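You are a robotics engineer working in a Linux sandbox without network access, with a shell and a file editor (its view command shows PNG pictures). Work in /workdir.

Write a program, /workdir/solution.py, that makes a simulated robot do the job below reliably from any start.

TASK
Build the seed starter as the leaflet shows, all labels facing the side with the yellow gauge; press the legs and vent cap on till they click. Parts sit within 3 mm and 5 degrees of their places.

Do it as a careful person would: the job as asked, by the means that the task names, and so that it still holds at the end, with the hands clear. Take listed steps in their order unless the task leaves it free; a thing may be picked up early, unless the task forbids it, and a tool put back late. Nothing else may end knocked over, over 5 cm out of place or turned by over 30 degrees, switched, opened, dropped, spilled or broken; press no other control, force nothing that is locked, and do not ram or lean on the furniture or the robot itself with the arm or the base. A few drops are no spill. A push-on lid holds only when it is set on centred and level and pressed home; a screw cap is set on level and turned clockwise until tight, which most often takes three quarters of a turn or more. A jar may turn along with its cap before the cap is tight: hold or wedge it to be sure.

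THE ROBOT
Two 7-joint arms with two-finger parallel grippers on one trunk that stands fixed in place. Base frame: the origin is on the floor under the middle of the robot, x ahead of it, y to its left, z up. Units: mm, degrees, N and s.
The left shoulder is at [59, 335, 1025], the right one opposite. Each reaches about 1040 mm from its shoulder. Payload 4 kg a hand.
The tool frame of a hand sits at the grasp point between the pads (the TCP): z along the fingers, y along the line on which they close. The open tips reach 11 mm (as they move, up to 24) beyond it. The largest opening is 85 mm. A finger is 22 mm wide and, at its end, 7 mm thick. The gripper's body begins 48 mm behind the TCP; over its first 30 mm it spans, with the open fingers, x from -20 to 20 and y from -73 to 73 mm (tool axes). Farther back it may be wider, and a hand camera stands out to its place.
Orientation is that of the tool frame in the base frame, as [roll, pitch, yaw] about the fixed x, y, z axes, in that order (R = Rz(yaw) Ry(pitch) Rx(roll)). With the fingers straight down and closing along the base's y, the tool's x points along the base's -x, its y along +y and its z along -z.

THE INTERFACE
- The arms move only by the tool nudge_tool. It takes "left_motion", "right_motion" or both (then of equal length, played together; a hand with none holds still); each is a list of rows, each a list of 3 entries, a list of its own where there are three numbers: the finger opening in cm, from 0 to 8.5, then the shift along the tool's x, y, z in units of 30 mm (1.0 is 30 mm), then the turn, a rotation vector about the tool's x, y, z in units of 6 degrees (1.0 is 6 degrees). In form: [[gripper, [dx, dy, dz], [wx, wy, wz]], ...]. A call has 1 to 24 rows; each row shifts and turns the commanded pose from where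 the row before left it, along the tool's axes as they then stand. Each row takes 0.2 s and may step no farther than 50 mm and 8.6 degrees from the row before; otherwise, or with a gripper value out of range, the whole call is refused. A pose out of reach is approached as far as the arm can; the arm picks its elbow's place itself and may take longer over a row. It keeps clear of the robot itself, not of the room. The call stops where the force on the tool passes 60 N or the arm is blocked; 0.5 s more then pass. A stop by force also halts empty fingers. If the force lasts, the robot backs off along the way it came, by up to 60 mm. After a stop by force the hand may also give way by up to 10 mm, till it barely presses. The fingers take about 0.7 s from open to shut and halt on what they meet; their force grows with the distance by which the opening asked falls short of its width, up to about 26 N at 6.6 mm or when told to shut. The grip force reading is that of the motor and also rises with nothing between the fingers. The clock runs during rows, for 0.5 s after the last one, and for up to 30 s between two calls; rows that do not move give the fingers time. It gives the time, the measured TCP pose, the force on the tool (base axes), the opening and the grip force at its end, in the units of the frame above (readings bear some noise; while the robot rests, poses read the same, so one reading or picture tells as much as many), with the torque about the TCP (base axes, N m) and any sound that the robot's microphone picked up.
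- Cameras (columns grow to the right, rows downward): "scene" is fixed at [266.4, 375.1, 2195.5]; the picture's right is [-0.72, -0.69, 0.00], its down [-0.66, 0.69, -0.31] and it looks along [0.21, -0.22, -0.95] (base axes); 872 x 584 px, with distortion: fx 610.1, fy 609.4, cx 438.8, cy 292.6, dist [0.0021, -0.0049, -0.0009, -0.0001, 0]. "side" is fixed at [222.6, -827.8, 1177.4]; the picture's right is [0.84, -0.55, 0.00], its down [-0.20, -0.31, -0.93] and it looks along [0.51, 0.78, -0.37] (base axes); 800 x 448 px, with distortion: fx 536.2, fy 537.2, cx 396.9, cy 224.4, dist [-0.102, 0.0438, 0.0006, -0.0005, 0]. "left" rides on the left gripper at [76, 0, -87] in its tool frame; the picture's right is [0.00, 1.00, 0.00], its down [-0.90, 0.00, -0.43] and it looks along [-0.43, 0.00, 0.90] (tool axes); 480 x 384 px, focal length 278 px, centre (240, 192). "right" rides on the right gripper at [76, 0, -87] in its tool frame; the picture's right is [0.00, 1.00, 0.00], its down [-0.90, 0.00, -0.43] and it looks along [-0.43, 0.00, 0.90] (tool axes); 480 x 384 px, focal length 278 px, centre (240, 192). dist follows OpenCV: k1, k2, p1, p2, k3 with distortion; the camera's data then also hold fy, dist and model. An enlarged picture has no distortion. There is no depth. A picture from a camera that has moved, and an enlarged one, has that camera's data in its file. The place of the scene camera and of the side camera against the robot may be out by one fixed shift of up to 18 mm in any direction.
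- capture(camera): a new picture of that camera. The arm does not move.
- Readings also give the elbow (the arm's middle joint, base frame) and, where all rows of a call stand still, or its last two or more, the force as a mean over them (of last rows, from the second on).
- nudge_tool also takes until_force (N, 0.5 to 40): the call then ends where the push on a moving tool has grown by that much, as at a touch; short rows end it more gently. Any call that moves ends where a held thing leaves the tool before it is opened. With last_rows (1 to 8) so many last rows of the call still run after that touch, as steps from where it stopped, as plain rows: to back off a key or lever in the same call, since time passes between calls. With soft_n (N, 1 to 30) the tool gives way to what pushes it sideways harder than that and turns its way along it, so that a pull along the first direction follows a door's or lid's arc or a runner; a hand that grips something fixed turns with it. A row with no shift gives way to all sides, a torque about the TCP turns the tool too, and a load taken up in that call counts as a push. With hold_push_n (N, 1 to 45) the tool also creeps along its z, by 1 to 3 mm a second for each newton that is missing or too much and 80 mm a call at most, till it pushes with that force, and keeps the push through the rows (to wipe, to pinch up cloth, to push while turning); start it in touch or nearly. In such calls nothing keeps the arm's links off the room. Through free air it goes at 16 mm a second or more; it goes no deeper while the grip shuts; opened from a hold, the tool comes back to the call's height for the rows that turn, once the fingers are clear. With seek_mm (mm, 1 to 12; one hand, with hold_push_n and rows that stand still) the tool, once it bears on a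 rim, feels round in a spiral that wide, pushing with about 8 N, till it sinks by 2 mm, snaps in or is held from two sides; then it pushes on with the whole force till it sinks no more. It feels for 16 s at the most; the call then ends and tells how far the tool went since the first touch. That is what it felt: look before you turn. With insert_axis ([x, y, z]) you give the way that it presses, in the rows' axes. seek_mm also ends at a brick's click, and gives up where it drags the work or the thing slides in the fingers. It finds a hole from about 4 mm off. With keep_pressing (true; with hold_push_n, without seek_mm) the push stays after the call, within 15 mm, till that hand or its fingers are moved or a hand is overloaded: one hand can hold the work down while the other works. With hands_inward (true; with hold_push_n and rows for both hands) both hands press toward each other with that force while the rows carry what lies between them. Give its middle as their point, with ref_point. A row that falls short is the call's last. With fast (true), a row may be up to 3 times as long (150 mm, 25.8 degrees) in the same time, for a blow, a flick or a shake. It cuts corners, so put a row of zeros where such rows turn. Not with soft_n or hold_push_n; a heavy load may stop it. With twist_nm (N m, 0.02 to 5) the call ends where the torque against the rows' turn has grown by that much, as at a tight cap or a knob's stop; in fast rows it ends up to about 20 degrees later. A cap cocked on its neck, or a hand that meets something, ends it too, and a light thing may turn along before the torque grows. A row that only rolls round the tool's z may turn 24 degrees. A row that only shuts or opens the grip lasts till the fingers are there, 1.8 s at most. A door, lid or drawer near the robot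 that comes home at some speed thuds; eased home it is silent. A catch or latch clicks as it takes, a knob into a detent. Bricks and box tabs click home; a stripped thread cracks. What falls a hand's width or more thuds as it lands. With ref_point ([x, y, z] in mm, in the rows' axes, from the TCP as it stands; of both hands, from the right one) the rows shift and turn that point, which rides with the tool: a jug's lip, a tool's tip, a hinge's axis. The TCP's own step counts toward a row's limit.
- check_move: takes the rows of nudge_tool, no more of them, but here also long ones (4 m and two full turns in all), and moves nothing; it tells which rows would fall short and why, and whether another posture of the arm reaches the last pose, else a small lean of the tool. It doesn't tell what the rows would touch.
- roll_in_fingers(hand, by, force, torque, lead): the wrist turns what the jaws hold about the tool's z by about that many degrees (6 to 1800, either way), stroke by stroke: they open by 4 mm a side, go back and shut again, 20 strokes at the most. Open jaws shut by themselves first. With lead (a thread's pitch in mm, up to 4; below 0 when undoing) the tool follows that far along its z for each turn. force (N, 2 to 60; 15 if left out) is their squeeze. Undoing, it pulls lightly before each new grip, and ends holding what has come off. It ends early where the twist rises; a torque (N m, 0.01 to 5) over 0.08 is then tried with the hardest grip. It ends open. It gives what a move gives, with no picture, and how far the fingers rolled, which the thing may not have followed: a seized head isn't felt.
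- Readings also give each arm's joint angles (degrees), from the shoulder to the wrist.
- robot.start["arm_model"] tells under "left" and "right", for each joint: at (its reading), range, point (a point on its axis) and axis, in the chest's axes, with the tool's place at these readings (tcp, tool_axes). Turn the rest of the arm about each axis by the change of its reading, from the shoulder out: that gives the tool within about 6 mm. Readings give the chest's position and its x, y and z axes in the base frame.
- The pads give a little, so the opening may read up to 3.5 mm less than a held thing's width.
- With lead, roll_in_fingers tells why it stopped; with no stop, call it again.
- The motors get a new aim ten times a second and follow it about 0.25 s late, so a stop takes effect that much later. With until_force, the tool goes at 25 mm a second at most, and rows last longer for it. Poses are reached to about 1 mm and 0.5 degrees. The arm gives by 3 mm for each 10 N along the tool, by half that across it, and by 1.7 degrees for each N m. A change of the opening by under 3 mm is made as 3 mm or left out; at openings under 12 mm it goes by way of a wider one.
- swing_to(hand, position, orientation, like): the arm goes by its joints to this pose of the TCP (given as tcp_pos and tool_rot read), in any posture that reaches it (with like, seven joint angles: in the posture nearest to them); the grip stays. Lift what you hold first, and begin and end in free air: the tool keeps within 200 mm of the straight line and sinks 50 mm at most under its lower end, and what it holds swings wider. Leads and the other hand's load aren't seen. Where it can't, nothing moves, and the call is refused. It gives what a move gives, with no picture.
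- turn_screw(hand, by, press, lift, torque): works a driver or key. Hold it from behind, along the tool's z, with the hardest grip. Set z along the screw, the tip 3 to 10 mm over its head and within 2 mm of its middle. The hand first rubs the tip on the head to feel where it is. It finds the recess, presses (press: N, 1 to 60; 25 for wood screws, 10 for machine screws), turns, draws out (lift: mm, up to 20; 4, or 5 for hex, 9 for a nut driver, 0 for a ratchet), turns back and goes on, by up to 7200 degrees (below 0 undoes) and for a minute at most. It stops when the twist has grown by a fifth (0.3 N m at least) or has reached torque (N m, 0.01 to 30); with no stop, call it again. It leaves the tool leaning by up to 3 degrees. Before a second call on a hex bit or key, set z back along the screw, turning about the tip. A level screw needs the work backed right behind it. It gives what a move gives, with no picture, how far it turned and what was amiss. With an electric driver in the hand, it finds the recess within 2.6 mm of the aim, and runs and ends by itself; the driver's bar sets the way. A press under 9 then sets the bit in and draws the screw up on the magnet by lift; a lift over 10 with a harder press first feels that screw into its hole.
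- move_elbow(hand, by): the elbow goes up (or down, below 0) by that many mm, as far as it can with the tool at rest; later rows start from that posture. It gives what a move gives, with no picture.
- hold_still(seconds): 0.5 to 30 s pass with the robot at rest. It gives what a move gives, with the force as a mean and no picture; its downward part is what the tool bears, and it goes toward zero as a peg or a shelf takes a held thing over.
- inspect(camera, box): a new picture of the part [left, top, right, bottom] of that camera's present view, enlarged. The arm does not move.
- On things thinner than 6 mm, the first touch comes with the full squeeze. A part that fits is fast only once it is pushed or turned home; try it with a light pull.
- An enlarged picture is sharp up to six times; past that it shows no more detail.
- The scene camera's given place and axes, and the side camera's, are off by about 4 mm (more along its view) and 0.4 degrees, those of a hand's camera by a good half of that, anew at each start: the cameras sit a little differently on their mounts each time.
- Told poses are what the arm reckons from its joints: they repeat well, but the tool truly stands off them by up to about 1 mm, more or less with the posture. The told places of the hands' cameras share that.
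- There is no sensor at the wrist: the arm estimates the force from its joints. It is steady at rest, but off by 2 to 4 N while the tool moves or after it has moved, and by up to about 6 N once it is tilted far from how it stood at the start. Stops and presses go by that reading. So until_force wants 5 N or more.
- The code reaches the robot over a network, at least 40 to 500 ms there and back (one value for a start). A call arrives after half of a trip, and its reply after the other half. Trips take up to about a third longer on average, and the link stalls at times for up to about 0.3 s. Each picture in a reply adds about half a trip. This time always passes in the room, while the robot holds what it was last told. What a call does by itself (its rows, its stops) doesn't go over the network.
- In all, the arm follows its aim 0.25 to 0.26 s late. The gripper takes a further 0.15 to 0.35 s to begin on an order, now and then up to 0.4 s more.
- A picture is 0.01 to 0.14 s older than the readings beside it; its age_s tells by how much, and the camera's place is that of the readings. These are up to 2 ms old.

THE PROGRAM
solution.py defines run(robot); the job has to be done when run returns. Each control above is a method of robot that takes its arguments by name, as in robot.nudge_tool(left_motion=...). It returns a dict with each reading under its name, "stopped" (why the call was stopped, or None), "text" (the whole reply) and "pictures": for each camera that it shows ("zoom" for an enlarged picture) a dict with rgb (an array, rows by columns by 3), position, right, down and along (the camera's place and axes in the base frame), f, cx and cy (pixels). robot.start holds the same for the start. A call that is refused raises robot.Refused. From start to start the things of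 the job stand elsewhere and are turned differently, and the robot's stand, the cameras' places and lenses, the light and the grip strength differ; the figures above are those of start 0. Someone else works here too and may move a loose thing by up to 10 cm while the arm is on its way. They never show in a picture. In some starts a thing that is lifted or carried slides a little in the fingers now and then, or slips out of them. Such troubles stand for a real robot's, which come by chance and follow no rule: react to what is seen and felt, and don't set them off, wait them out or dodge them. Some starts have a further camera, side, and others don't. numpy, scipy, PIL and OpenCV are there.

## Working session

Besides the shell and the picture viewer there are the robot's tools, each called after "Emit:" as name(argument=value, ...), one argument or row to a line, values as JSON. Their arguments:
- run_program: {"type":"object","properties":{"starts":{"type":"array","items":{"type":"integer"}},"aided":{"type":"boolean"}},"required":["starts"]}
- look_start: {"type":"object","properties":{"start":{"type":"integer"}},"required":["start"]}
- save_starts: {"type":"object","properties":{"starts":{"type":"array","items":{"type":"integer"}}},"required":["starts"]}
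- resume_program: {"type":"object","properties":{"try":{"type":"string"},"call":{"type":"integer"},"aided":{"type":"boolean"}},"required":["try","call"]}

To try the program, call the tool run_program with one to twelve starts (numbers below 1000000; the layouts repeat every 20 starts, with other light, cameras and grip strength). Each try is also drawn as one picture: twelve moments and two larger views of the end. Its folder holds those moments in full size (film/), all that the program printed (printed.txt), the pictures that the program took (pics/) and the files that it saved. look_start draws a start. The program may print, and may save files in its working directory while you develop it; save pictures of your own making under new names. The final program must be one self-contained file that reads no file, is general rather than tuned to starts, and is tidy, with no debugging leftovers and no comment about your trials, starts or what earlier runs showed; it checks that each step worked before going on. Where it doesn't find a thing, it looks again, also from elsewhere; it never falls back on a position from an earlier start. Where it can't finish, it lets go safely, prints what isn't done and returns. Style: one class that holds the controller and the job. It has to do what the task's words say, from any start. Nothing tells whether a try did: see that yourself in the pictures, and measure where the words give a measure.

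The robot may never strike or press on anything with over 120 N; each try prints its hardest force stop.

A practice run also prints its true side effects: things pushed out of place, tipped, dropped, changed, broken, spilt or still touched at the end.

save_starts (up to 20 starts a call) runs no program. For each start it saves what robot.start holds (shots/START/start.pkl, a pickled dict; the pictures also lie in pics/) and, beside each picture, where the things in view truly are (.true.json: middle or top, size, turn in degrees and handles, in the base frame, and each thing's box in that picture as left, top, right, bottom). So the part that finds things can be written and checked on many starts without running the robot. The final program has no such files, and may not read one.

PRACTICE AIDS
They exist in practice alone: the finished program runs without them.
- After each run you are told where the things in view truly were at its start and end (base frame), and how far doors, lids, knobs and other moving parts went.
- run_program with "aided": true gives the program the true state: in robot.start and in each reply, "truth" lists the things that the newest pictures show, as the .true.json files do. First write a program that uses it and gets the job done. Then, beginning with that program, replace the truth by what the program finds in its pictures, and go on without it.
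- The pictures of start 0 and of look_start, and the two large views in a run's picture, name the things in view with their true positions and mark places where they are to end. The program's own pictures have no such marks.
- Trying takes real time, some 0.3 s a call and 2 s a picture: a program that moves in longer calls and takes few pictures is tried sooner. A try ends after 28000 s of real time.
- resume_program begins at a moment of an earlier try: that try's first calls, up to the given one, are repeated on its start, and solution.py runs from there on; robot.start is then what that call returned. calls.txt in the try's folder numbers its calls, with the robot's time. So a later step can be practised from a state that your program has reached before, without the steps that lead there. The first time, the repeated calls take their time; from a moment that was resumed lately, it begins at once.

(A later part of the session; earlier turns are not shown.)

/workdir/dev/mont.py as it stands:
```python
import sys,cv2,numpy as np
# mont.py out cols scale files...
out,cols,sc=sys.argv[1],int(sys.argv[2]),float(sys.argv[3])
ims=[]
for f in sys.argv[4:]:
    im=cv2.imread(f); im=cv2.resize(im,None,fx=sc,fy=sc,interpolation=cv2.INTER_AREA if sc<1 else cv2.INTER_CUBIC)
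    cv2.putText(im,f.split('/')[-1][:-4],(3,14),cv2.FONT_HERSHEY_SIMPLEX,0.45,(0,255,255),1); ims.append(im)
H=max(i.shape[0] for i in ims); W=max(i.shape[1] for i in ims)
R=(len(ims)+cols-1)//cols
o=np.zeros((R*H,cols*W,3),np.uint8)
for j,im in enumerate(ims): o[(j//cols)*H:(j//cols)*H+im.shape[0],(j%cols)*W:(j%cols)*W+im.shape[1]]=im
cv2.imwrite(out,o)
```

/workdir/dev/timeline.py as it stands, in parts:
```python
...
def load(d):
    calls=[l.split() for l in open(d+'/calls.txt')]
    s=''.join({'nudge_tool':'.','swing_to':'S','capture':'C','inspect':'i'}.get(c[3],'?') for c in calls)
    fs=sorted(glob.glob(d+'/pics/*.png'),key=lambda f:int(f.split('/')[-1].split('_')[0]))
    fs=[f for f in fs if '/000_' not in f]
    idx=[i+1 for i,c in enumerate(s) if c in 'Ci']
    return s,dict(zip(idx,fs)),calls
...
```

Emit:
run_program(
  starts=[80,81,82,83,84,85,86,87,88,89,90,91],
)

```text
start 80: the program ran to its end; ended at 1203 s after 590 calls; force stops 0; side effects: none; picture: runs/042_start80/film.png
truly, at the start (base frame, mm): pot deck middle [852.0, -336.0, 758.0], turned -76.0 degrees; sown pot middle [555.0, 393.0, 770.0], turned -117.0 degrees; sown pot middle [623.0, 282.0, 770.0], turned -137.0 degrees; sown pot middle [557.0, 174.0, 770.0], turned 71.0 degrees; sown pot middle [609.0, 546.0, 770.0], turned 13.0 degrees; sown pot middle [882.0, 163.0, 770.0], turned -60.0 degrees; sown pot middle [553.0, 16.0, 770.0], turned -151.0 degrees; red pot label middle [635.0, -314.0, 786.0], turned -94.0 degrees; yellow pot label middle [644.0, -200.0, 786.0], turned -94.0 degrees; blue pot label middle [638.0, -276.0, 786.0], turned -94.0 degrees; red pot label middle [641.0, -238.0, 786.0], turned -94.0 degrees; yellow pot label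 middle [633.0, -352.0, 786.0], turned -94.0 degrees; blue pot label middle [630.0, -390.0, 786.0], turned -94.0 degrees; humidity dome middle [911.0, 409.0, 794.0], turned 16.0 degrees; deck leg middle [694.0, -224.0, 748.0], turned 94.0 degrees; deck leg middle [557.0, -69.0, 748.0], turned 34.0 degrees
truly, at the end (base frame, mm): pot deck middle [717.0, 21.0, 791.0], turned -90.0 degrees; sown pot middle [680.0, 21.0, 774.0], turned 90.0 degrees; sown pot middle [680.0, 81.0, 774.0], turned 90.0 degrees; sown pot middle [752.0, -39.0, 774.0], turned 90.0 degrees; sown pot middle [680.0, -39.0, 774.0], turned -90.0 degrees; sown pot middle [752.0, 21.0, 774.0], turned -90.0 degrees; sown pot middle [752.0, 81.0, 774.0], turned -90.0 degrees; red pot label middle [681.0, 80.0, 812.0], turned -90.0 degrees; yellow pot label middle [752.0, 20.0, 812.0], turned -91.0 degrees; blue pot label middle [753.0, -40.0, 812.0], turned -90.0 degrees; red pot label middle [752.0, 81.0, 812.0], turned -90.0 degrees; yellow pot label middle [680.0, 21.0, 812.0], turned -90.0 degrees; blue pot label middle [680.0, -39.0, 812.0], turned -90.0 degrees; humidity dome middle [718.0, 20.0, 845.0], turned -90.0 degrees; deck leg middle [766.0, 123.0, 769.0], turned 39.0 degrees; deck leg middle [766.0, -81.0, 769.0], turned 0.0 degrees

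start 81: the program ran to its end; ended at 1037 s after 518 calls; force stops 0; side effects: none; picture: runs/042_start81/film.png
truly, at the start (base frame, mm): pot deck middle [735.0, -441.0, 760.0], turned 91.0 degrees; sown pot middle [475.0, 158.0, 770.0], turned 88.0 degrees; sown pot middle [582.0, 444.0, 770.0], turned 90.0 degrees; sown pot middle [569.0, 203.0, 770.0], turned -1.0 degrees; sown pot middle [462.0, 319.0, 770.0], turned -11.0 degrees; sown pot middle [543.0, 315.0, 770.0], turned -102.0 degrees; sown pot middle [775.0, 68.0, 770.0], turned 97.0 degrees; red pot label middle [571.0, -405.0, 786.0], turned -96.0 degrees; yellow pot label middle [583.0, -292.0, 786.0], turned -96.0 degrees; blue pot label middle [575.0, -367.0, 786.0], turned -96.0 degrees; red pot label middle [579.0, -329.0, 786.0], turned -96.0 degrees; yellow pot label middle [567.0, -443.0, 786.0], turned -96.0 degrees; blue pot label middle [563.0, -481.0, 786.0], turned -96.0 degrees; humidity dome middle [801.0, 295.0, 794.0], turned -151.0 degrees; deck leg middle [490.0, -462.0, 748.0], turned -79.0 degrees; deck leg middle [528.0, -230.0, 748.0], turned -22.0 degrees
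truly, at the end (base frame, mm): pot deck middle [617.0, -31.0, 791.0], turned -90.0 degrees; sown pot middle [652.0, -90.0, 774.0], turned 90.0 degrees; sown pot middle [580.0, -91.0, 774.0], turned -90.0 degrees; sown pot middle [652.0, -31.0, 774.0], turned -90.0 degrees; sown pot middle [580.0, -31.0, 774.0], turned -90.0 degrees; sown pot middle [580.0, 29.0, 774.0], turned -90.0 degrees; sown pot middle [652.0, 29.0, 774.0], turned 90.0 degrees; red pot label middle [580.0, 29.0, 812.0], turned -90.0 degrees; yellow pot label middle [652.0, -31.0, 812.0], turned -90.0 degrees; blue pot label middle [651.0, -90.0, 812.0], turned -90.0 degrees; red pot label middle [652.0, 29.0, 812.0], turned -90.0 degrees; yellow pot label middle [581.0, -30.0, 812.0], turned -90.0 degrees; blue pot label middle [581.0, -92.0, 812.0], turned -90.0 degrees; humidity dome middle [618.0, -31.0, 845.0], turned -90.0 degrees; deck leg middle [566.0, 71.0, 769.0], turned 0.0 degrees; deck leg middle [666.0, -134.0, 769.0], turned -1.0 degrees

start 82: the program ran to its end; ended at 1055 s after 519 calls; force stops 0; side effects: none; picture: runs/042_start82/film.png
truly, at the start (base frame, mm): pot deck middle [581.0, -190.0, 760.0], turned -88.0 degrees; sown pot middle [337.0, 255.0, 770.0], turned -81.0 degrees; sown pot middle [682.0, 314.0, 770.0], turned 70.0 degrees; sown pot middle [433.0, 470.0, 770.0], turned -47.0 degrees; sown pot middle [482.0, 615.0, 770.0], turned 106.0 degrees; sown pot middle [351.0, 483.0, 770.0], turned -80.0 degrees; sown pot middle [457.0, 345.0, 770.0], turned 72.0 degrees; red pot label middle [444.0, -186.0, 786.0], turned -94.0 degrees; yellow pot label middle [453.0, -72.0, 786.0], turned -94.0 degrees; blue pot label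 middle [447.0, -148.0, 786.0], turned -94.0 degrees; red pot label middle [450.0, -110.0, 786.0], turned -94.0 degrees; yellow pot label middle [442.0, -223.0, 786.0], turned -94.0 degrees; blue pot label middle [439.0, -261.0, 786.0], turned -94.0 degrees; humidity dome middle [669.0, 500.0, 794.0], turned -153.0 degrees; deck leg middle [321.0, -183.0, 748.0], turned 65.0 degrees; deck leg middle [308.0, 81.0, 748.0], turned -107.0 degrees
truly, at the end (base frame, mm): pot deck middle [516.0, 121.0, 791.0], turned -90.0 degrees; sown pot middle [552.0, 60.0, 774.0], turned -90.0 degrees; sown pot middle [551.0, 180.0, 774.0], turned -90.0 degrees; sown pot middle [480.0, 180.0, 774.0], turned -90.0 degrees; sown pot middle [480.0, 60.0, 774.0], turned -90.0 degrees; sown pot middle [480.0, 120.0, 774.0], turned 90.0 degrees; sown pot middle [552.0, 120.0, 774.0], turned -90.0 degrees; red pot label middle [480.0, 180.0, 812.0], turned -90.0 degrees; yellow pot label middle [552.0, 121.0, 812.0], turned -90.0 degrees; blue pot label middle [551.0, 59.0, 812.0], turned -90.0 degrees; red pot label middle [551.0, 180.0, 812.0], turned -88.0 degrees; yellow pot label middle [480.0, 120.0, 812.0], turned -90.0 degrees; blue pot label middle [481.0, 61.0, 812.0], turned -90.0 degrees; humidity dome middle [517.0, 119.0, 845.0], turned 90.0 degrees; deck leg middle [466.0, 18.0, 769.0], turned 2.0 degrees; deck leg middle [566.0, 222.0, 769.0], turned 15.0 degrees

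start 83: the program ran to its end; ended at 1021 s after 556 calls; force stops 0; side effects: none; picture: runs/042_start83/film.png
truly, at the start (base frame, mm): pot deck middle [759.0, -267.0, 760.0], turned 79.0 degrees; sown pot middle [576.0, 563.0, 770.0], turned -131.0 degrees; sown pot middle [520.0, 278.0, 770.0], turned 39.0 degrees; sown pot middle [861.0, 200.0, 770.0], turned 106.0 degrees; sown pot middle [673.0, 280.0, 770.0], turned -126.0 degrees; sown pot middle [682.0, 385.0, 770.0], turned -70.0 degrees; sown pot middle [512.0, 365.0, 770.0], turned 67.0 degrees; red pot label middle [596.0, -261.0, 786.0], turned -90.0 degrees; yellow pot label middle [596.0, -147.0, 786.0], turned -90.0 degrees; blue pot label middle [596.0, -223.0, 786.0], turned -90.0 degrees; red pot label middle [596.0, -185.0, 786.0], turned -90.0 degrees; yellow pot label middle [596.0, -299.0, 786.0], turned -90.0 degrees; blue pot label middle [596.0, -337.0, 786.0], turned -90.0 degrees; humidity dome middle [871.0, 411.0, 794.0], turned -106.0 degrees; deck leg middle [681.0, -428.0, 748.0], turned -177.0 degrees; deck leg middle [504.0, 28.0, 748.0], turned -108.0 degrees
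truly, at the end (base frame, mm): pot deck middle [665.0, 70.0, 791.0], turned 90.0 degrees; sown pot middle [629.0, 70.0, 774.0], turned 90.0 degrees; sown pot middle [701.0, 70.0, 774.0], turned -90.0 degrees; sown pot middle [629.0, 10.0, 774.0], turned 90.0 degrees; sown pot middle [702.0, 130.0, 774.0], turned 90.0 degrees; sown pot middle [701.0, 10.0, 774.0], turned -90.0 degrees; sown pot middle [630.0, 130.0, 774.0], turned -90.0 degrees; red pot label middle [630.0, 129.0, 812.0], turned -90.0 degrees; yellow pot label middle [702.0, 70.0, 812.0], turned -90.0 degrees; blue pot label middle [701.0, 10.0, 812.0], turned -91.0 degrees; red pot label middle [701.0, 130.0, 812.0], turned -90.0 degrees; yellow pot label middle [629.0, 71.0, 812.0], turned -90.0 degrees; blue pot label middle [629.0, 11.0, 812.0], turned -90.0 degrees; humidity dome middle [666.0, 69.0, 845.0], turned -90.0 degrees; deck leg middle [615.0, -32.0, 769.0], turned -119.0 degrees; deck leg middle [716.0, 172.0, 769.0], turned 1.0 degrees

start 84: the program ran to its end; ended at 1108 s after 520 calls; force stops 0; side effects: none; picture: runs/042_start84/film.png
truly, at the start (base frame, mm): pot deck middle [703.0, -221.0, 760.0], turned 103.0 degrees; sown pot middle [448.0, 363.0, 770.0], turned -171.0 degrees; sown pot middle [588.0, 356.0, 770.0], turned -9.0 degrees; sown pot middle [457.0, 89.0, 770.0], turned 2.0 degrees; sown pot middle [471.0, 527.0, 770.0], turned -15.0 degrees; sown pot middle [492.0, 450.0, 770.0], turned -170.0 degrees; sown pot middle [599.0, 667.0, 770.0], turned -3.0 degrees; red pot label middle [527.0, -227.0, 786.0], turned -95.0 degrees; yellow pot label middle [536.0, -113.0, 786.0], turned -95.0 degrees; blue pot label middle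 [530.0, -189.0, 786.0], turned -95.0 degrees; red pot label middle [533.0, -151.0, 786.0], turned -95.0 degrees; yellow pot label middle [524.0, -265.0, 786.0], turned -95.0 degrees; blue pot label middle [521.0, -302.0, 786.0], turned -95.0 degrees; humidity dome middle [717.0, 397.0, 794.0], turned -86.0 degrees; deck leg middle [815.0, -18.0, 748.0], turned -25.0 degrees; deck leg middle [498.0, -381.0, 748.0], turned 95.0 degrees
truly, at the end (base frame, mm): pot deck middle [616.0, 119.0, 791.0], turned -90.0 degrees; sown pot middle [652.0, 59.0, 774.0], turned 90.0 degrees; sown pot middle [652.0, 179.0, 774.0], turned -90.0 degrees; sown pot middle [652.0, 119.0, 774.0], turned -90.0 degrees; sown pot middle [579.0, 118.0, 774.0], turned -90.0 degrees; sown pot middle [579.0, 178.0, 774.0], turned 90.0 degrees; sown pot middle [580.0, 59.0, 774.0], turned -90.0 degrees; red pot label middle [578.0, 178.0, 812.0], turned -90.0 degrees; yellow pot label middle [651.0, 119.0, 812.0], turned -90.0 degrees; blue pot label middle [652.0, 59.0, 812.0], turned -90.0 degrees; red pot label middle [651.0, 179.0, 812.0], turned -90.0 degrees; yellow pot label middle [579.0, 118.0, 812.0], turned -90.0 degrees; blue pot label middle [579.0, 60.0, 812.0], turned -90.0 degrees; humidity dome middle [617.0, 120.0, 845.0], turned -90.0 degrees; deck leg middle [666.0, 18.0, 769.0], turned 1.0 degrees; deck leg middle [566.0, 222.0, 769.0], turned 1.0 degrees

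start 85: the program ran to its end; ended at 1013 s after 539 calls; force stops 0; side effects: none; picture: runs/042_start85/film.png
truly, at the start (base frame, mm): pot deck middle [682.0, -401.0, 759.0], turned -112.0 degrees; sown pot middle [443.0, 415.0, 770.0], turned -162.0 degrees; sown pot middle [420.0, 186.0, 770.0], turned 24.0 degrees; sown pot middle [408.0, 72.0, 770.0], turned 90.0 degrees; sown pot middle [642.0, 489.0, 770.0], turned 11.0 degrees; sown pot middle [415.0, 282.0, 770.0], turned -64.0 degrees; sown pot middle [509.0, 211.0, 770.0], turned -55.0 degrees; red pot label middle [477.0, -317.0, 786.0], turned -88.0 degrees; yellow pot label middle [473.0, -203.0, 786.0], turned -88.0 degrees; blue pot label middle [476.0, -279.0, 786.0], turned -88.0 degrees; red pot label middle [474.0, -241.0, 786.0], turned -88.0 degrees; yellow pot label middle [479.0, -355.0, 786.0], turned -88.0 degrees; blue pot label middle [480.0, -393.0, 786.0], turned -88.0 degrees; humidity dome middle [645.0, 282.0, 794.0], turned -90.0 degrees; deck leg middle [453.0, -527.0, 748.0], turned -44.0 degrees; deck leg middle [389.0, -213.0, 748.0], turned 19.0 degrees
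truly, at the end (base frame, mm): pot deck middle [567.0, -32.0, 791.0], turned -90.0 degrees; sown pot middle [530.0, -31.0, 774.0], turned 90.0 degrees; sown pot middle [602.0, -91.0, 774.0], turned 90.0 degrees; sown pot middle [602.0, 29.0, 774.0], turned 90.0 degrees; sown pot middle [530.0, -91.0, 774.0], turned -90.0 degrees; sown pot middle [530.0, 29.0, 774.0], turned -90.0 degrees; sown pot middle [602.0, -31.0, 774.0], turned -90.0 degrees; red pot label middle [531.0, 29.0, 812.0], turned -90.0 degrees; yellow pot label middle [602.0, -31.0, 812.0], turned -90.0 degrees; blue pot label middle [602.0, -92.0, 812.0], turned -90.0 degrees; red pot label middle [603.0, 29.0, 812.0], turned -90.0 degrees; yellow pot label middle [530.0, -31.0, 812.0], turned -90.0 degrees; blue pot label middle [530.0, -90.0, 812.0], turned -90.0 degrees; humidity dome middle [567.0, -32.0, 845.0], turned -90.0 degrees; deck leg middle [516.0, -133.0, 769.0], turned -1.0 degrees; deck leg middle [616.0, -133.0, 769.0], turned -1.0 degrees

start 86: the program ran to its end; ended at 1406 s after 676 calls; force stops 0; side effects: none; picture: runs/042_start86/film.png
truly, at the start (base frame, mm): pot deck middle [692.0, -242.0, 760.0], turned -90.0 degrees; sown pot middle [482.0, 594.0, 770.0], turned 158.0 degrees; sown pot middle [449.0, 463.0, 770.0], turned 79.0 degrees; sown pot middle [437.0, 282.0, 770.0], turned -25.0 degrees; sown pot middle [523.0, 316.0, 770.0], turned -46.0 degrees; sown pot middle [558.0, 470.0, 770.0], turned 107.0 degrees; sown pot middle [451.0, 184.0, 770.0], turned 145.0 degrees; red pot label middle [546.0, -217.0, 786.0], turned -90.0 degrees; yellow pot label middle [546.0, -103.0, 786.0], turned -90.0 degrees; blue pot label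 middle [546.0, -179.0, 786.0], turned -90.0 degrees; red pot label middle [546.0, -141.0, 786.0], turned -90.0 degrees; yellow pot label middle [546.0, -255.0, 786.0], turned -90.0 degrees; blue pot label middle [547.0, -293.0, 786.0], turned -90.0 degrees; humidity dome middle [762.0, 440.0, 794.0], turned -59.0 degrees; deck leg middle [684.0, -442.0, 748.0], turned 122.0 degrees; deck leg middle [427.0, -152.0, 748.0], turned -98.0 degrees
truly, at the end (base frame, mm): pot deck middle [616.0, 69.0, 791.0], turned -90.0 degrees; sown pot middle [579.0, 10.0, 774.0], turned 90.0 degrees; sown pot middle [580.0, 70.0, 774.0], turned -90.0 degrees; sown pot middle [651.0, 10.0, 774.0], turned -90.0 degrees; sown pot middle [652.0, 70.0, 774.0], turned -90.0 degrees; sown pot middle [580.0, 130.0, 774.0], turned 90.0 degrees; sown pot middle [652.0, 130.0, 774.0], turned 90.0 degrees; red pot label middle [580.0, 130.0, 812.0], turned -90.0 degrees; yellow pot label middle [652.0, 70.0, 812.0], turned -90.0 degrees; blue pot label middle [652.0, 9.0, 812.0], turned -90.0 degrees; red pot label middle [652.0, 130.0, 812.0], turned -90.0 degrees; yellow pot label middle [579.0, 71.0, 812.0], turned -90.0 degrees; blue pot label middle [580.0, 10.0, 812.0], turned -90.0 degrees; humidity dome middle [617.0, 68.0, 845.0], turned -90.0 degrees; deck leg middle [566.0, 172.0, 769.0], turned 179.0 degrees; deck leg middle [666.0, 172.0, 769.0], turned -19.0 degrees

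start 87: the program ran to its end; ended at 1164 s after 525 calls; force stops 0; side effects: none; picture: runs/042_start87/film.png
truly, at the start (base frame, mm): pot deck middle [727.0, -307.0, 759.0], turned -92.0 degrees; sown pot middle [444.0, 375.0, 770.0], turned 144.0 degrees; sown pot middle [492.0, 279.0, 770.0], turned -110.0 degrees; sown pot middle [655.0, 270.0, 770.0], turned -82.0 degrees; sown pot middle [539.0, 408.0, 770.0], turned 139.0 degrees; sown pot middle [487.0, 599.0, 770.0], turned -23.0 degrees; sown pot middle [778.0, 186.0, 770.0], turned 109.0 degrees; red pot label middle [575.0, -251.0, 786.0], turned -84.0 degrees; yellow pot label middle [563.0, -138.0, 786.0], turned -84.0 degrees; blue pot label middle [571.0, -214.0, 786.0], turned -84.0 degrees; red pot label middle [567.0, -176.0, 786.0], turned -84.0 degrees; yellow pot label middle [579.0, -289.0, 786.0], turned -84.0 degrees; blue pot label middle [582.0, -327.0, 786.0], turned -84.0 degrees; humidity dome middle [673.0, 491.0, 794.0], turned -86.0 degrees; deck leg middle [457.0, 145.0, 748.0], turned 72.0 degrees; deck leg middle [457.0, 65.0, 748.0], turned 46.0 degrees
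truly, at the end (base frame, mm): pot deck middle [616.0, 70.0, 791.0], turned -90.0 degrees; sown pot middle [581.0, 130.0, 774.0], turned 90.0 degrees; sown pot middle [652.0, 10.0, 774.0], turned 90.0 degrees; sown pot middle [653.0, 130.0, 774.0], turned -90.0 degrees; sown pot middle [581.0, 71.0, 774.0], turned 90.0 degrees; sown pot middle [580.0, 10.0, 774.0], turned -90.0 degrees; sown pot middle [652.0, 70.0, 774.0], turned 90.0 degrees; red pot label middle [580.0, 131.0, 812.0], turned -90.0 degrees; yellow pot label middle [652.0, 70.0, 812.0], turned -90.0 degrees; blue pot label middle [652.0, 10.0, 812.0], turned -90.0 degrees; red pot label middle [652.0, 131.0, 812.0], turned -90.0 degrees; yellow pot label middle [581.0, 71.0, 812.0], turned -90.0 degrees; blue pot label middle [580.0, 10.0, 812.0], turned -90.0 degrees; humidity dome middle [617.0, 70.0, 845.0], turned -90.0 degrees; deck leg middle [666.0, 173.0, 769.0], turned 45.0 degrees; deck leg middle [666.0, -31.0, 769.0], turned -1.0 degrees

start 88: the program ran to its end; ended at 1082 s after 537 calls; force stops 0; side effects: none; picture: runs/042_start88/film.png
truly, at the start (base frame, mm): pot deck middle [721.0, -329.0, 759.0], turned 104.0 degrees; sown pot middle [430.0, 541.0, 770.0], turned -156.0 degrees; sown pot middle [644.0, 277.0, 770.0], turned -155.0 degrees; sown pot middle [471.0, 281.0, 770.0], turned 167.0 degrees; sown pot middle [733.0, 294.0, 770.0], turned -32.0 degrees; sown pot middle [452.0, 409.0, 770.0], turned -12.0 degrees; sown pot middle [736.0, 162.0, 770.0], turned 72.0 degrees; red pot label middle [496.0, -261.0, 786.0], turned -90.0 degrees; yellow pot label middle [496.0, -147.0, 786.0], turned -90.0 degrees; blue pot label middle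 [496.0, -223.0, 786.0], turned -90.0 degrees; red pot label middle [496.0, -185.0, 786.0], turned -90.0 degrees; yellow pot label middle [496.0, -299.0, 786.0], turned -90.0 degrees; blue pot label middle [496.0, -337.0, 786.0], turned -90.0 degrees; humidity dome middle [614.0, 498.0, 794.0], turned -106.0 degrees; deck leg middle [408.0, 123.0, 748.0], turned 164.0 degrees; deck leg middle [538.0, -277.0, 748.0], turned 56.0 degrees
truly, at the end (base frame, mm): pot deck middle [565.0, 71.0, 791.0], turned 91.0 degrees; sown pot middle [529.0, 11.0, 774.0], turned 91.0 degrees; sown pot middle [600.0, 71.0, 774.0], turned 90.0 degrees; sown pot middle [601.0, 11.0, 774.0], turned 91.0 degrees; sown pot middle [528.0, 131.0, 774.0], turned -89.0 degrees; sown pot middle [529.0, 71.0, 774.0], turned -89.0 degrees; sown pot middle [600.0, 131.0, 774.0], turned 91.0 degrees; red pot label middle [527.0, 131.0, 812.0], turned -89.0 degrees; yellow pot label middle [601.0, 71.0, 812.0], turned -90.0 degrees; blue pot label middle [602.0, 10.0, 812.0], turned -89.0 degrees; red pot label middle [600.0, 131.0, 812.0], turned -89.0 degrees; yellow pot label middle [528.0, 72.0, 812.0], turned -89.0 degrees; blue pot label middle [529.0, 10.0, 812.0], turned -89.0 degrees; humidity dome middle [566.0, 71.0, 845.0], turned 91.0 degrees; deck leg middle [616.0, -31.0, 769.0], turned -120.0 degrees; deck leg middle [514.0, 172.0, 769.0], turned -178.0 degrees

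start 89: the program ran to its end; ended at 1322 s after 651 calls; force stops 0; side effects: none; picture: runs/042_start89/film.png
truly, at the start (base frame, mm): pot deck middle [630.0, -303.0, 760.0], turned -99.0 degrees; sown pot middle [537.0, 517.0, 770.0], turned -154.0 degrees; sown pot middle [356.0, 191.0, 770.0], turned 49.0 degrees; sown pot middle [477.0, 227.0, 770.0], turned 79.0 degrees; sown pot middle [419.0, 419.0, 770.0], turned 130.0 degrees; sown pot middle [375.0, 542.0, 770.0], turned -34.0 degrees; sown pot middle [453.0, 309.0, 770.0], turned 100.0 degrees; red pot label middle [445.0, -316.0, 786.0], turned -97.0 degrees; yellow pot label middle [459.0, -203.0, 786.0], turned -97.0 degrees; blue pot label middle [450.0, -279.0, 786.0], turned -97.0 degrees; red pot label middle [455.0, -241.0, 786.0], turned -97.0 degrees; yellow pot label middle [440.0, -354.0, 786.0], turned -97.0 degrees; blue pot label middle [435.0, -392.0, 786.0], turned -97.0 degrees; humidity dome middle [773.0, 373.0, 794.0], turned 40.0 degrees; deck leg middle [344.0, -4.0, 748.0], turned 135.0 degrees; deck leg middle [696.0, -112.0, 748.0], turned -57.0 degrees
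truly, at the end (base frame, mm): pot deck middle [516.0, 18.0, 791.0], turned -90.0 degrees; sown pot middle [479.0, 18.0, 774.0], turned 90.0 degrees; sown pot middle [551.0, 19.0, 774.0], turned 90.0 degrees; sown pot middle [551.0, 79.0, 774.0], turned 90.0 degrees; sown pot middle [479.0, 78.0, 774.0], turned 90.0 degrees; sown pot middle [479.0, -42.0, 774.0], turned -90.0 degrees; sown pot middle [551.0, -41.0, 774.0], turned 90.0 degrees; red pot label middle [479.0, 78.0, 812.0], turned -90.0 degrees; yellow pot label middle [551.0, 19.0, 812.0], turned -90.0 degrees; blue pot label middle [551.0, -42.0, 812.0], turned -90.0 degrees; red pot label middle [551.0, 78.0, 812.0], turned -90.0 degrees; yellow pot label middle [479.0, 18.0, 812.0], turned -90.0 degrees; blue pot label middle [480.0, -41.0, 812.0], turned -90.0 degrees; humidity dome middle [516.0, 19.0, 845.0], turned 90.0 degrees; deck leg middle [565.0, 120.0, 769.0], turned 1.0 degrees; deck leg middle [565.0, -84.0, 769.0], turned -121.0 degrees

start 90: the program ran to its end; ended at 1443 s after 613 calls; force stops 0; side effects: none; picture: runs/042_start90/film.png
truly, at the start (base frame, mm): pot deck middle [751.0, -347.0, 756.0], turned -25.0 degrees; sown pot middle [410.0, 427.0, 770.0], turned -72.0 degrees; sown pot middle [547.0, 345.0, 770.0], turned -137.0 degrees; sown pot middle [396.0, 81.0, 770.0], turned 173.0 degrees; sown pot middle [526.0, 496.0, 770.0], turned 57.0 degrees; sown pot middle [421.0, 225.0, 770.0], turned 25.0 degrees; sown pot middle [512.0, 217.0, 770.0], turned -93.0 degrees; red pot label middle [497.0, -357.0, 786.0], turned -88.0 degrees; yellow pot label middle [492.0, -244.0, 786.0], turned -88.0 degrees; blue pot label middle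 [495.0, -320.0, 786.0], turned -88.0 degrees; red pot label middle [494.0, -282.0, 786.0], turned -88.0 degrees; yellow pot label middle [498.0, -395.0, 786.0], turned -88.0 degrees; blue pot label middle [500.0, -433.0, 786.0], turned -88.0 degrees; humidity dome middle [731.0, 382.0, 794.0], turned -171.0 degrees; deck leg middle [403.0, 9.0, 748.0], turned -75.0 degrees; deck leg middle [475.0, -163.0, 748.0], turned -145.0 degrees
truly, at the end (base frame, mm): pot deck middle [567.0, 20.0, 791.0], turned 90.0 degrees; sown pot middle [531.0, 21.0, 774.0], turned -90.0 degrees; sown pot middle [531.0, 81.0, 774.0], turned 90.0 degrees; sown pot middle [603.0, 20.0, 774.0], turned 90.0 degrees; sown pot middle [531.0, -40.0, 774.0], turned -90.0 degrees; sown pot middle [603.0, -40.0, 774.0], turned -90.0 degrees; sown pot middle [603.0, 80.0, 774.0], turned -90.0 degrees; red pot label middle [531.0, 80.0, 812.0], turned 90.0 degrees; yellow pot label middle [603.0, 21.0, 812.0], turned -90.0 degrees; blue pot label middle [603.0, -39.0, 812.0], turned -90.0 degrees; red pot label middle [603.0, 81.0, 812.0], turned -89.0 degrees; yellow pot label middle [531.0, 22.0, 812.0], turned 91.0 degrees; blue pot label middle [530.0, -40.0, 812.0], turned -90.0 degrees; humidity dome middle [568.0, 20.0, 845.0], turned 90.0 degrees; deck leg middle [617.0, 122.0, 769.0], turned -1.0 degrees; deck leg middle [516.0, -82.0, 769.0], turned 13.0 degrees

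start 91: the program ran to its end; ended at 1153 s after 581 calls; force stops 0; side effects: none; picture: runs/042_start91/film.png
truly, at the start (base frame, mm): pot deck middle [748.0, -326.0, 760.0], turned 44.0 degrees; sown pot middle [480.0, 583.0, 770.0], turned -84.0 degrees; sown pot middle [543.0, 378.0, 770.0], turned 174.0 degrees; sown pot middle [492.0, 488.0, 770.0], turned -131.0 degrees; sown pot middle [628.0, 552.0, 770.0], turned -99.0 degrees; sown pot middle [475.0, 267.0, 770.0], turned 83.0 degrees; sown pot middle [546.0, 283.0, 770.0], turned -85.0 degrees; red pot label middle [546.0, -261.0, 786.0], turned -90.0 degrees; yellow pot label middle [546.0, -147.0, 786.0], turned -90.0 degrees; blue pot label middle [546.0, -223.0, 786.0], turned -90.0 degrees; red pot label middle [546.0, -185.0, 786.0], turned -90.0 degrees; yellow pot label middle [546.0, -299.0, 786.0], turned -90.0 degrees; blue pot label middle [546.0, -337.0, 786.0], turned -90.0 degrees; humidity dome middle [712.0, 367.0, 794.0], turned -80.0 degrees; deck leg middle [451.0, -339.0, 748.0], turned 110.0 degrees; deck leg middle [494.0, -338.0, 748.0], turned -92.0 degrees
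truly, at the end (base frame, mm): pot deck middle [615.0, 70.0, 791.0], turned 90.0 degrees; sown pot middle [580.0, 10.0, 774.0], turned 90.0 degrees; sown pot middle [651.0, 10.0, 774.0], turned 90.0 degrees; sown pot middle [579.0, 130.0, 774.0], turned -90.0 degrees; sown pot middle [579.0, 70.0, 774.0], turned 90.0 degrees; sown pot middle [651.0, 70.0, 774.0], turned 90.0 degrees; sown pot middle [650.0, 130.0, 774.0], turned -90.0 degrees; red pot label middle [579.0, 131.0, 812.0], turned -90.0 degrees; yellow pot label middle [650.0, 70.0, 812.0], turned -90.0 degrees; blue pot label middle [651.0, 10.0, 812.0], turned -90.0 degrees; red pot label middle [650.0, 130.0, 812.0], turned -90.0 degrees; yellow pot label middle [580.0, 70.0, 812.0], turned -90.0 degrees; blue pot label middle [579.0, 10.0, 812.0], turned -90.0 degrees; humidity dome middle [616.0, 70.0, 845.0], turned -90.0 degrees; deck leg middle [666.0, 173.0, 769.0], turned 32.0 degrees; deck leg middle [566.0, -31.0, 769.0], turned 151.0 degrees
```

```bash
cd /workdir; for s in 80 81 82 83 84 85 86 87 88 89 90 91; do echo "== $s: $(cat runs/042_start$s/printed.txt | head -3)"; done; cat dev/timeline.py; cat dev/last.sh
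```

```text
== 80: 
== 81: 
== 82: 
== 83: 
== 84: 
== 85: 
== 86: 
== 87: 
== 88: 
== 89: 
== 90: 
== 91: 
import sys,glob
def load(d):
    calls=[l.split() for l in open(d+'/calls.txt')]
    s=''.join({'nudge_tool':'.','swing_to':'S','capture':'C','inspect':'i'}.get(c[3],'?') for c in calls)
    fs=sorted(glob.glob(d+'/pics/*.png'),key=lambda f:int(f.split('/')[-1].split('_')[0]))
    fs=[f for f in fs if '/000_' not in f]
    idx=[i+1 for i,c in enumerate(s) if c in 'Ci']
    return s,dict(zip(idx,fs)),calls
if __name__=='__main__':
    for d in sys.argv[1:]:
        s,m,_=load(d); print('==',d,len(s))
        for i in range(0,len(s),100): print(i+1,s[i:i+100])
#!/bin/bash
cd /workdir; cp dev/solution_final1.py solution.py; d=$(ls -d runs/* | tail -1); echo $d
grep -E "DROPPED|FAIL|GLIDE|HEARD|STOP|GAVE|Trace|IDENT|> tap|< pick|> pick|> unload|> set_down|tick_off|Error" $d/log.txt | sed 's/^ *//' | cut -c1-${1:-130} | head -${2:-30}
```

```bash
cd /workdir && cat src/50_plan.py
```

```text
    # ------------------------------------------------------------------------ choosing grasps

    def strain(self, hand, tools):
        """How hard poses are for an arm with its elbow up; infinite where it cannot."""
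        wrist = self.wrist(hand, tools)
        span = np.linalg.norm(wrist, axis=-1)
        droop = np.arccos(np.clip((span ** 2 + FOREARM ** 2 - UPPER_ARM ** 2)
                                  / (2 * span * FOREARM), -1, 1))
        pitch = (np.arcsin(wrist[..., 2] / span) - droop)[..., None]
        outward = unit(wrist * (1, 1, 0))
        forearm, across = np.cos(pitch) * outward + np.sin(pitch) * UP, np.cross(UP, outward)
        hinge = unit(np.cross(forearm, tools[..., :3, 2]))
        roll, bend, twist = (angle_between(*pair) for pair in (
            (hinge, across), (forearm, tools[..., :3, 2]), (hinge, -tools[..., :3, 1])))
        excess = [(span - 680) / 30, (380 - span) / 50, (roll - 55) / 15, (bend - 95) / 10,
                  (28 - bend) / 10, (twist - 90) / 40]
        able = ((span < LONGEST_SPAN - 2) & (span > 290) & (roll < 90) & (bend < 112)
                & (twist < 155))
        return np.where(able, (np.maximum(excess, 0) ** 2).sum(0), np.inf)

    def effort(self, hand, tools, lift):
        """The strain of poses together with that of the way straight up from them."""
        above = tools.copy()
        above[..., 2, 3] += lift
        strain = np.maximum(self.strain(hand, tools), self.strain(hand, above))
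        _, slant, rise = np.moveaxis(tools[..., 2, :3], -1, 0)
        return np.where((rise < -0.5) & (abs(slant) < 0.72), strain + (slant / 0.3) ** 2, np.inf)

    @staticmethod
    def gap(points, things):
        """The distance of each point from the nearest of the things."""
        points = np.asarray(points, float)
        nearest = np.full(len(points), np.inf)
        for thing in things:
            local = carried(inverse(thing.pose), points)[:, None]
            boxes = SHAPES[thing.kind].boxes
            outside = np.maximum(np.maximum(boxes[:, :3] - local, local - boxes[:, 3:]), 0)
            nearest = np.minimum(nearest, np.sqrt((outside ** 2).sum(-1).min(-1)))
        return nearest

    def crowding(self, tool, opening, thing):
        """How close the hand comes to all else but a thing; infinite where it would touch."""
        fingers, body = (carried(tool, points) for points in hand_points(round(opening)))
        near = [other for other in self.standing()
                if other is not getattr(thing, "original", thing)
                and np.linalg.norm(other.pose[:2, 3] - tool[:2, 3]) < 330]
        top = max(carried(other.pose, SHAPES[other.kind].points)[:, 2].max()
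                  for other in near + [self.tray]) + 25
        finger_gap = self.gap(fingers[fingers[:, 2] < top], near).min(initial=np.inf)
        body_gap = min(self.gap(body[body[:, 2] < top], near).min(initial=np.inf),
                       body[:, 2].min() - self.table, self.leaflet_gap(tool, body))
        if finger_gap < 0.8 or body_gap < 6 or fingers[:, 2].min() < self.table - 1.5:
            return np.inf
        return (max(5 - finger_gap, 0) / 2) ** 2 + (max(20 - body_gap, 0) / 8) ** 2

    def leaflet_gap(self, tool, points):
        """The leaflet leans back from behind the tray and from behind all that lies there."""
        tray = self.tray.pose[:3, 3]
        foot = max(tray[0] + 135, tool[0, 3] + 45)
        points = points[abs(points[:, 1] - tray[1]) < 260]
        return (0.77 * (foot - points[:, 0]) + 0.64 * (points[:, 2] - self.table)).min(
            initial=np.inf)

    def grasps(self, thing):
        """Ways to hold a thing as it stands now, as tool poses in its own frame."""
        around = range(0, 360, 15)
        if thing.kind == "leg":
            return [grasp((0, 0, LEG_HOLD), heading, lean, 16) for lean in LEANS
                    for heading in around]
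        if thing.kind == "deck":
            depth = np.clip(self.table + 2.5 - thing.pose[2, 3], -7, 0)
            return [grasp((x, 0, depth), heading, lean, width, cost) for lean in LEANS
                    for x, width, cost, headings in ((0, 24, 0, (90, 270)), (29, 72, 1, (0, 180)),
                                                     (-29, 72, 1, (0, 180)))
                    for heading in headings]
        if thing.kind == "pot":
            return [grasp((0, 0, 48), heading, lean, 50) for lean in LEANS
                    for heading in (0, 90, 180, 270)]
        if thing.kind == "dome":
            return [grasp((0, 0, 88), heading, lean, 30) for lean in LEANS for heading in around]
        if thing.kind == "cap":
            return [grasp((0, 0, 2), heading, lean, 38) for lean in LEANS for heading in around]
        return [grasp((0, 0, LABEL_HOLD), heading, lean, width, cost) for lean in LEANS
                for width, cost, headings in ((2.2, 0, (90, 270)), (18, 1.5, (0, 180)))
                for heading in headings]

    @staticmethod
    def sides(thing):
        """The sides of a thing from which it can be pinched and on which it can lie."""
        top = azimuth(thing.pose[2, :3])
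        return {"leg": [top], "cap": top + np.arange(0, 360, 30), "deck": [], "dome": []}.get(
            thing.kind, range(0, 360, 90))

    def pinches(self, thing):
        """Ways to hold a thing that has toppled, as tool poses in its own frame."""
        found = []
        for side in self.sides(thing):
            # Where on the axis, how far past it the tips reach, the width and the cost.
            if thing.kind == "leg":
                holds = [(z, 7, 16, abs(z - 12) / 15) for z in (-2, 3, 7, 20, 33, 42)]
                found += [grasp((0, y, -7), heading + skew, lean, 50,
                                1 + abs(y) / 6 + abs(skew) / 4, side_frame(25, side))
                          for y, skew in product((-6, 0, 6), (-15, -8, 0, 8, 15))
                          if y * skew <= 0 for heading in (90, 270) for lean in LEANS]
            elif thing.kind == "cap":
                holds = [(8, 6, 38, 0), (-2, 14, 38, 0), (18, 14, 38, 0)]
            elif thing.kind == "pot":
                holds = [(38, 14, 48, 0), (44, 0, 48, 1)]
            elif side % 180:
                holds = [(z, 4, 2.2, 1) for z in (15, 40, 65)]
            else:
                holds = [(z, -1.1, 18, abs(z - 30) / 40) for z in (18, 30, 43, 56, 68)]
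            # Upright fingers ride over the edges of a flat thing, leaning ones catch them.
            found += [grasp((0, 0, -depth), heading, lean, width, cost, side_frame(z, side),
                            depth < 0) for z, depth, width, cost in holds
                      for heading in (0, 180) for lean in (*LEANS, 55) if lean or depth >= 0]
        return found

    def giving_grasps(self, thing):
        """Pinches near the foot of a slender thing, which leave its top to the other hand."""
        found = []
        for each in self.pinches(thing):
            (camera, _, ahead), height = each.tool[2, :3], each.pivot[2, 3]
            if (0 < height < (10 if thing.kind == "leg" else 35) and 15 < each.width < 20
                    and (-0.05 if camera > 0 else -0.27) < ahead < 0.52):
                each.cost += camera > 0
                found.append(each)
        return found

    def plan(self, thing, grasps, seats, hands=HANDS, fetch=True, dues=0.0):
        """The easiest clear way to take a thing and to set it on one of the seats, or None.

        `dues` are what it will cost to go on from each of the seats.
        """
        options = []
        tools = np.reshape([each.tool for each in grasps], (-1, 4, 4))
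        for hand in hands:
            costs = np.array([each.cost for each in grasps])[:, None] + dues
            if fetch:
                costs = costs + self.effort(hand, thing.pose @ tools, 60)[:, None]
            if seats:
                costs = costs + self.effort(hand, np.array(seats)[None] @ tools[:, None],
                                            ENTRY[thing.kind] + 15)
            options += [(costs[index], hand, *index) for index in zip(*np.where(costs < 30))]
        best, least, plays, patience = None, np.inf, {}, 800
        for cost, hand, number, place in sorted(options):
            if cost >= least or not patience:
                break
            hold = grasps[number]
            if fetch and number not in plays:
                plays[number] = self.best_play(thing, hold)
            crowd, play = plays.get(number, (0, 16))
            cost, drop = cost + crowd, 0.0
            if seats and cost < least:
                crowd, drop = min(
                    (self.crowding(raised(seats[place] @ hold.tool, drop), hold.width + 5, thing)
                     + drop / 5, drop) for drop in ((0, 10) if thing.kind == "pot" else (0,)))
                cost, patience = cost + crowd, patience - 1
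            if cost < least:
                least = cost
                best = Record(cost=cost, hand=hand, grasp=hold, play=play, drop=drop,
                              seat=seats[place] if seats else None, taker=None, aside=False)
        return best

    def best_play(self, thing, hold):
        """The crowding of a grasp with the widest opening that suits the place.

        Grasps like those that have just failed count as more crowded.
        """
        tool = thing.pose @ hold.tool
        failures = sum(np.linalg.norm((tool - tried)[:3, 3]) < 15
                       and abs(tool[:3, 1] @ tried[:3, 1]) > 0.9 for tried in self.tried)
        best = (np.inf, 0)
        for play in (16, 10, 5):
            opening = np.clip(hold.width + play, 12, 85)
            best = min(best, (self.crowding(tool, opening, thing) + (16 - play) / 8, play))
            if best[0] < 0.7:
                break
        return best[0] + 8 * failures, best[1]

    @staticmethod
    def like_seats(thing, seat):
        """All poses that are as good as a seat; a label from the rack keeps its front."""
        count = 1 if thing.slot else SHAPES[thing.kind].turns or 24
        return [seat @ upright((0, 0, 0), 360 * k / count) for k in range(count)]

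    def plan_hand_over(self, thing, seats):
        """One hand lifts a lying thing, the other takes it over upright and seats it."""
        height, width = (LEG_HOLD, 16) if thing.kind == "leg" else (LABEL_HOLD, 18)
        taking = [grasp((0, 0, height), 0, lean, width) for lean in (0, 10, 20, 30, 38)]
        giving, plans = self.giving_grasps(thing), []
        for giver in HANDS:
            plan = self.plan(thing, giving, None, [giver])
            taker = plan and self.plan(thing, taking, seats, [other_hand(giver)], fetch=False)
            if taker:
                plan.taker, plan.cost = taker, plan.cost + 2 * taker.cost
                plans.append(plan)
        return min(plans, key=lambda plan: plan.cost, default=None)

    def rests(self, thing):
        """Poses in which a thing can be left where there is room; legs stay inside the tray."""
        model = SHAPES[thing.kind]
        others = [other for other in self.standing() if other is not thing] + self.shunned
        spots = [carried(self.tray.pose, (-15, y, TRAY_FLOOR)) for y in (0, -50, 50)]
        if thing.kind != "leg":
            spots = []
            for side in (-1, 1):
                grid = carried(self.tray.pose, [(x, side * y, 0) for x in range(-120, 90, 20)
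                                                for y in range(200, 410, 20)])
                room = np.minimum.reduce([self.gap(grid + 8 * UP, others),
                                          grid[:, 0] - self.tray.pose[0, 3] + 230])
                room = np.minimum(room, np.ptp(model.points) / 2 + 70)
                spots.append(grid[np.argmax(room - abs(grid[:, 0] - 540) / 8 - np.linalg.norm(
                    grid - thing.pose[:3, 3], axis=1) / 25)])
        attitudes = [] if thing.kind in LABEL_ORDER else [np.eye(4)]
        if thing.kind in SLENDER or tilt_of(thing.pose) > 45:
            # A label cannot be laid flat from a grip on its faces, but falls if it is left tipped.
            sides = (0, 75, 105, 180, 255, 285) if thing.kind in LABEL_ORDER else self.sides(thing)
            attitudes += [lying((0, 0, 0), 0, model.height, side) for side in sides]
        places = []
        for spot, attitude, yaw in product(spots, attitudes, range(0, 360, 30)):
            place = upright(spot - UP * carried(attitude, model.points)[:, 2].min(), yaw) @ attitude
            outline = carried(place, model.skin)
            outline = outline[outline[:, 2] > spot[2] + 12 * (thing.kind == "leg") - 1]
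            if (outline[:, 0].min() > self.tray.pose[0, 3] - 195
                    and self.gap(outline, others).min() > 10):
                places.append(place)
        return places

    def plan_aside(self, thing, seats):
        """A way to move a thing to a clear place from where it can be taken better."""
        places, dues = self.rests(thing), []
        for place in places:
            ghost = Record(kind=thing.kind, pose=place, original=thing)
            if on_edge(ghost) or (tilt_of(place) > 45 and thing.kind not in SLENDER):
                # It is still to be raised or to fall flat, best with its top towards the robot.
                dues.append(12 + 2 * place[0, 2])
            else:
                onward = self.plan_direct(ghost, seats)
                dues.append(2 + onward.cost if onward else np.inf)
        grasps = self.pinches(thing) if tilt_of(thing.pose) > 35 else []
        grasps += self.grasps(thing) if tilt_of(thing.pose) < 55 else []
        plan = self.plan(thing, grasps, places, dues=np.array(dues)) if places else None
        if plan:
            plan.aside = True
        return plan

    def plan_direct(self, thing, seats):
        if tilt_of(thing.pose) < 45:
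            return self.plan(thing, self.grasps(thing), seats)
        return self.plan_hand_over(thing, seats) if thing.kind in SLENDER else None

    def route(self, things, seat):
        """The best first move to bring one of the things to a seat, with that thing."""
        plans = []
        for planner in (self.plan_direct, self.plan_aside):
            plans += [(plan, thing) for thing in things
                      for plan in [planner(thing, self.like_seats(thing, seat))] if plan]
            if any(plan.cost < 6 for plan, _ in plans):
                break
        return min(plans, default=(None, None), key=lambda each: each[0].cost
                   + np.linalg.norm((each[1].pose - seat)[:2, 3]) / 60)
```

```bash
cd /workdir && python - <<'E'
import sys,glob
sys.path.insert(0,'dev')
from timeline import load
fs=[]
for s in range(80,92):
    st,m,_=load(f'runs/042_start{s}')
    last=m[max(m)]
    fs.append(last)
    print(s,len(st),st.count('C'),st.count('S'),last)
open('/tmp/last.txt','w').write(' '.join(fs))
E
python dev/mont.py /tmp/m042.png 4 0.8 $(cat /tmp/last.txt); python dev/timeline.py runs/042_start90 runs/042_start86 runs/042_start89 runs/042_start81
```

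```text
80 590 18 20 runs/042_start80/pics/641_zoom.png
81 518 20 19 runs/042_start81/pics/567_zoom.png
82 519 17 18 runs/042_start82/pics/569_zoom.png
83 556 17 16 runs/042_start83/pics/607_zoom.png
84 519 19 15 runs/042_start84/pics/571_zoom.png
85 539 18 18 runs/042_start85/pics/588_zoom.png
86 676 19 21 runs/042_start86/pics/732_zoom.png
87 525 21 16 runs/042_start87/pics/577_zoom.png
88 537 16 14 runs/042_start88/pics/585_zoom.png
89 651 21 20 runs/042_start89/pics/706_zoom.png
90 613 19 20 runs/042_start90/pics/668_zoom.png
91 581 19 16 runs/042_start91/pics/633_zoom.png
== runs/042_start90 613
1 .S.SC...C.C.C..C.C.S...C.C.C..C.C.SiCiiiiii..i.SCiiiiii...i..........i........S..ii..........i.i....
101 ....i.......S..ii..........i..i.S.........i.....S..i........i........S..ii..........i.S...i.......i.
201 .....i........i........S..ii...........i..C.........CC.....i.S...i.......ii........i.i.......ii.....
301 ..i.i........ii.........i..i...........ii.......i..i.......ii.......i...i........ii.......i.S...i...
401 ....ii......i.i.......ii.....i.i.......ii.....i..i...........i.i.i.S....i..S..........ii.....i..i...
501 ........i.i.i.S....i..S..........ii.....i..i........ii.....i.S..C........Ci...........i..i........iC
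601 ..........i.S
== runs/042_start86 676
1 .S.SC...C.C.C..C.C.S...C.C.C..C.C.SiCiiiiii...i.S...i.......i........S.ii...........i.i........i....
101 ....S.......i.i.i..i..........i........S.ii............i..i........i.......S.ii...........i.S..i....
201 .....i........S.....i.i.i..i.S.........i........S.....i.i.i..i.........i.......S..ii............S...
301 i.C...........i.i.i.i.S.........CC.....i.i........ii.......i.i........ii.......i.i.......ii.......i.
401 i........ii........i..i........ii.......i.i.........ii.......i.i..........i.i.i.i.S.........ii......
501 i..i.......ii.....i.i........ii.....i.i.........ii.....i.S..i.......ii.....i.i.......ii.....i.S..C..
601 ........i.i..i.i.SCiiiiii...C.........Ci..........i.i.........ii.........i.S
== runs/042_start89 651
1 .S.SC...C.C.C..C.C.S...C.C.C..C.C.SiCiiii..i...i.........i........S.ii...........i.S...i.......i....
101 .....S..ii..........i.i.........i........S..ii.........i..S...i.......i......i........i.......S.....
201 i.i.i..i.S........ii.........i.S..C........CC......i.S..i........ii.......i.S..i........iC.......i.S
301 ..i........ii.......i...i............i.i..i.i.......ii.......i..i.........ii.......i..i........i..i.
401 .i..i........ii.......i.S..i...........i.i.i.S....i...S.........ii......i.i.......ii.....i.i.......i
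501 i.....i..i.......ii.....i..i........ii.....i.i.......ii.....i.S..C..........Ci........Ci........Ci..
601 .......C.i.......ii............................i..S
== runs/042_start81 518
1 .S.SC...C.C.C..C.C.S...C.C.C...C.C.SiCiiiiii.i.S..i.......i........S..ii..........i.i........i......
101 .S..ii..........i.S...i.........i........S.ii..........i.S...i........i........S..ii..........i.S...
201 C..........CC.......C.S...i........ii......i..i........ii.......i.S..i........ii.......i.S.i.......i
301 C.......i.i.........ii.......i...i........ii.......i.S..i........ii.....i.i.......ii.....i.i.......i
401 i.....i.i.........ii.....i.i........ii.....i.i.......ii......i.S...C........Ci..........i.S...i.....
501 ...iC..........i.S
```

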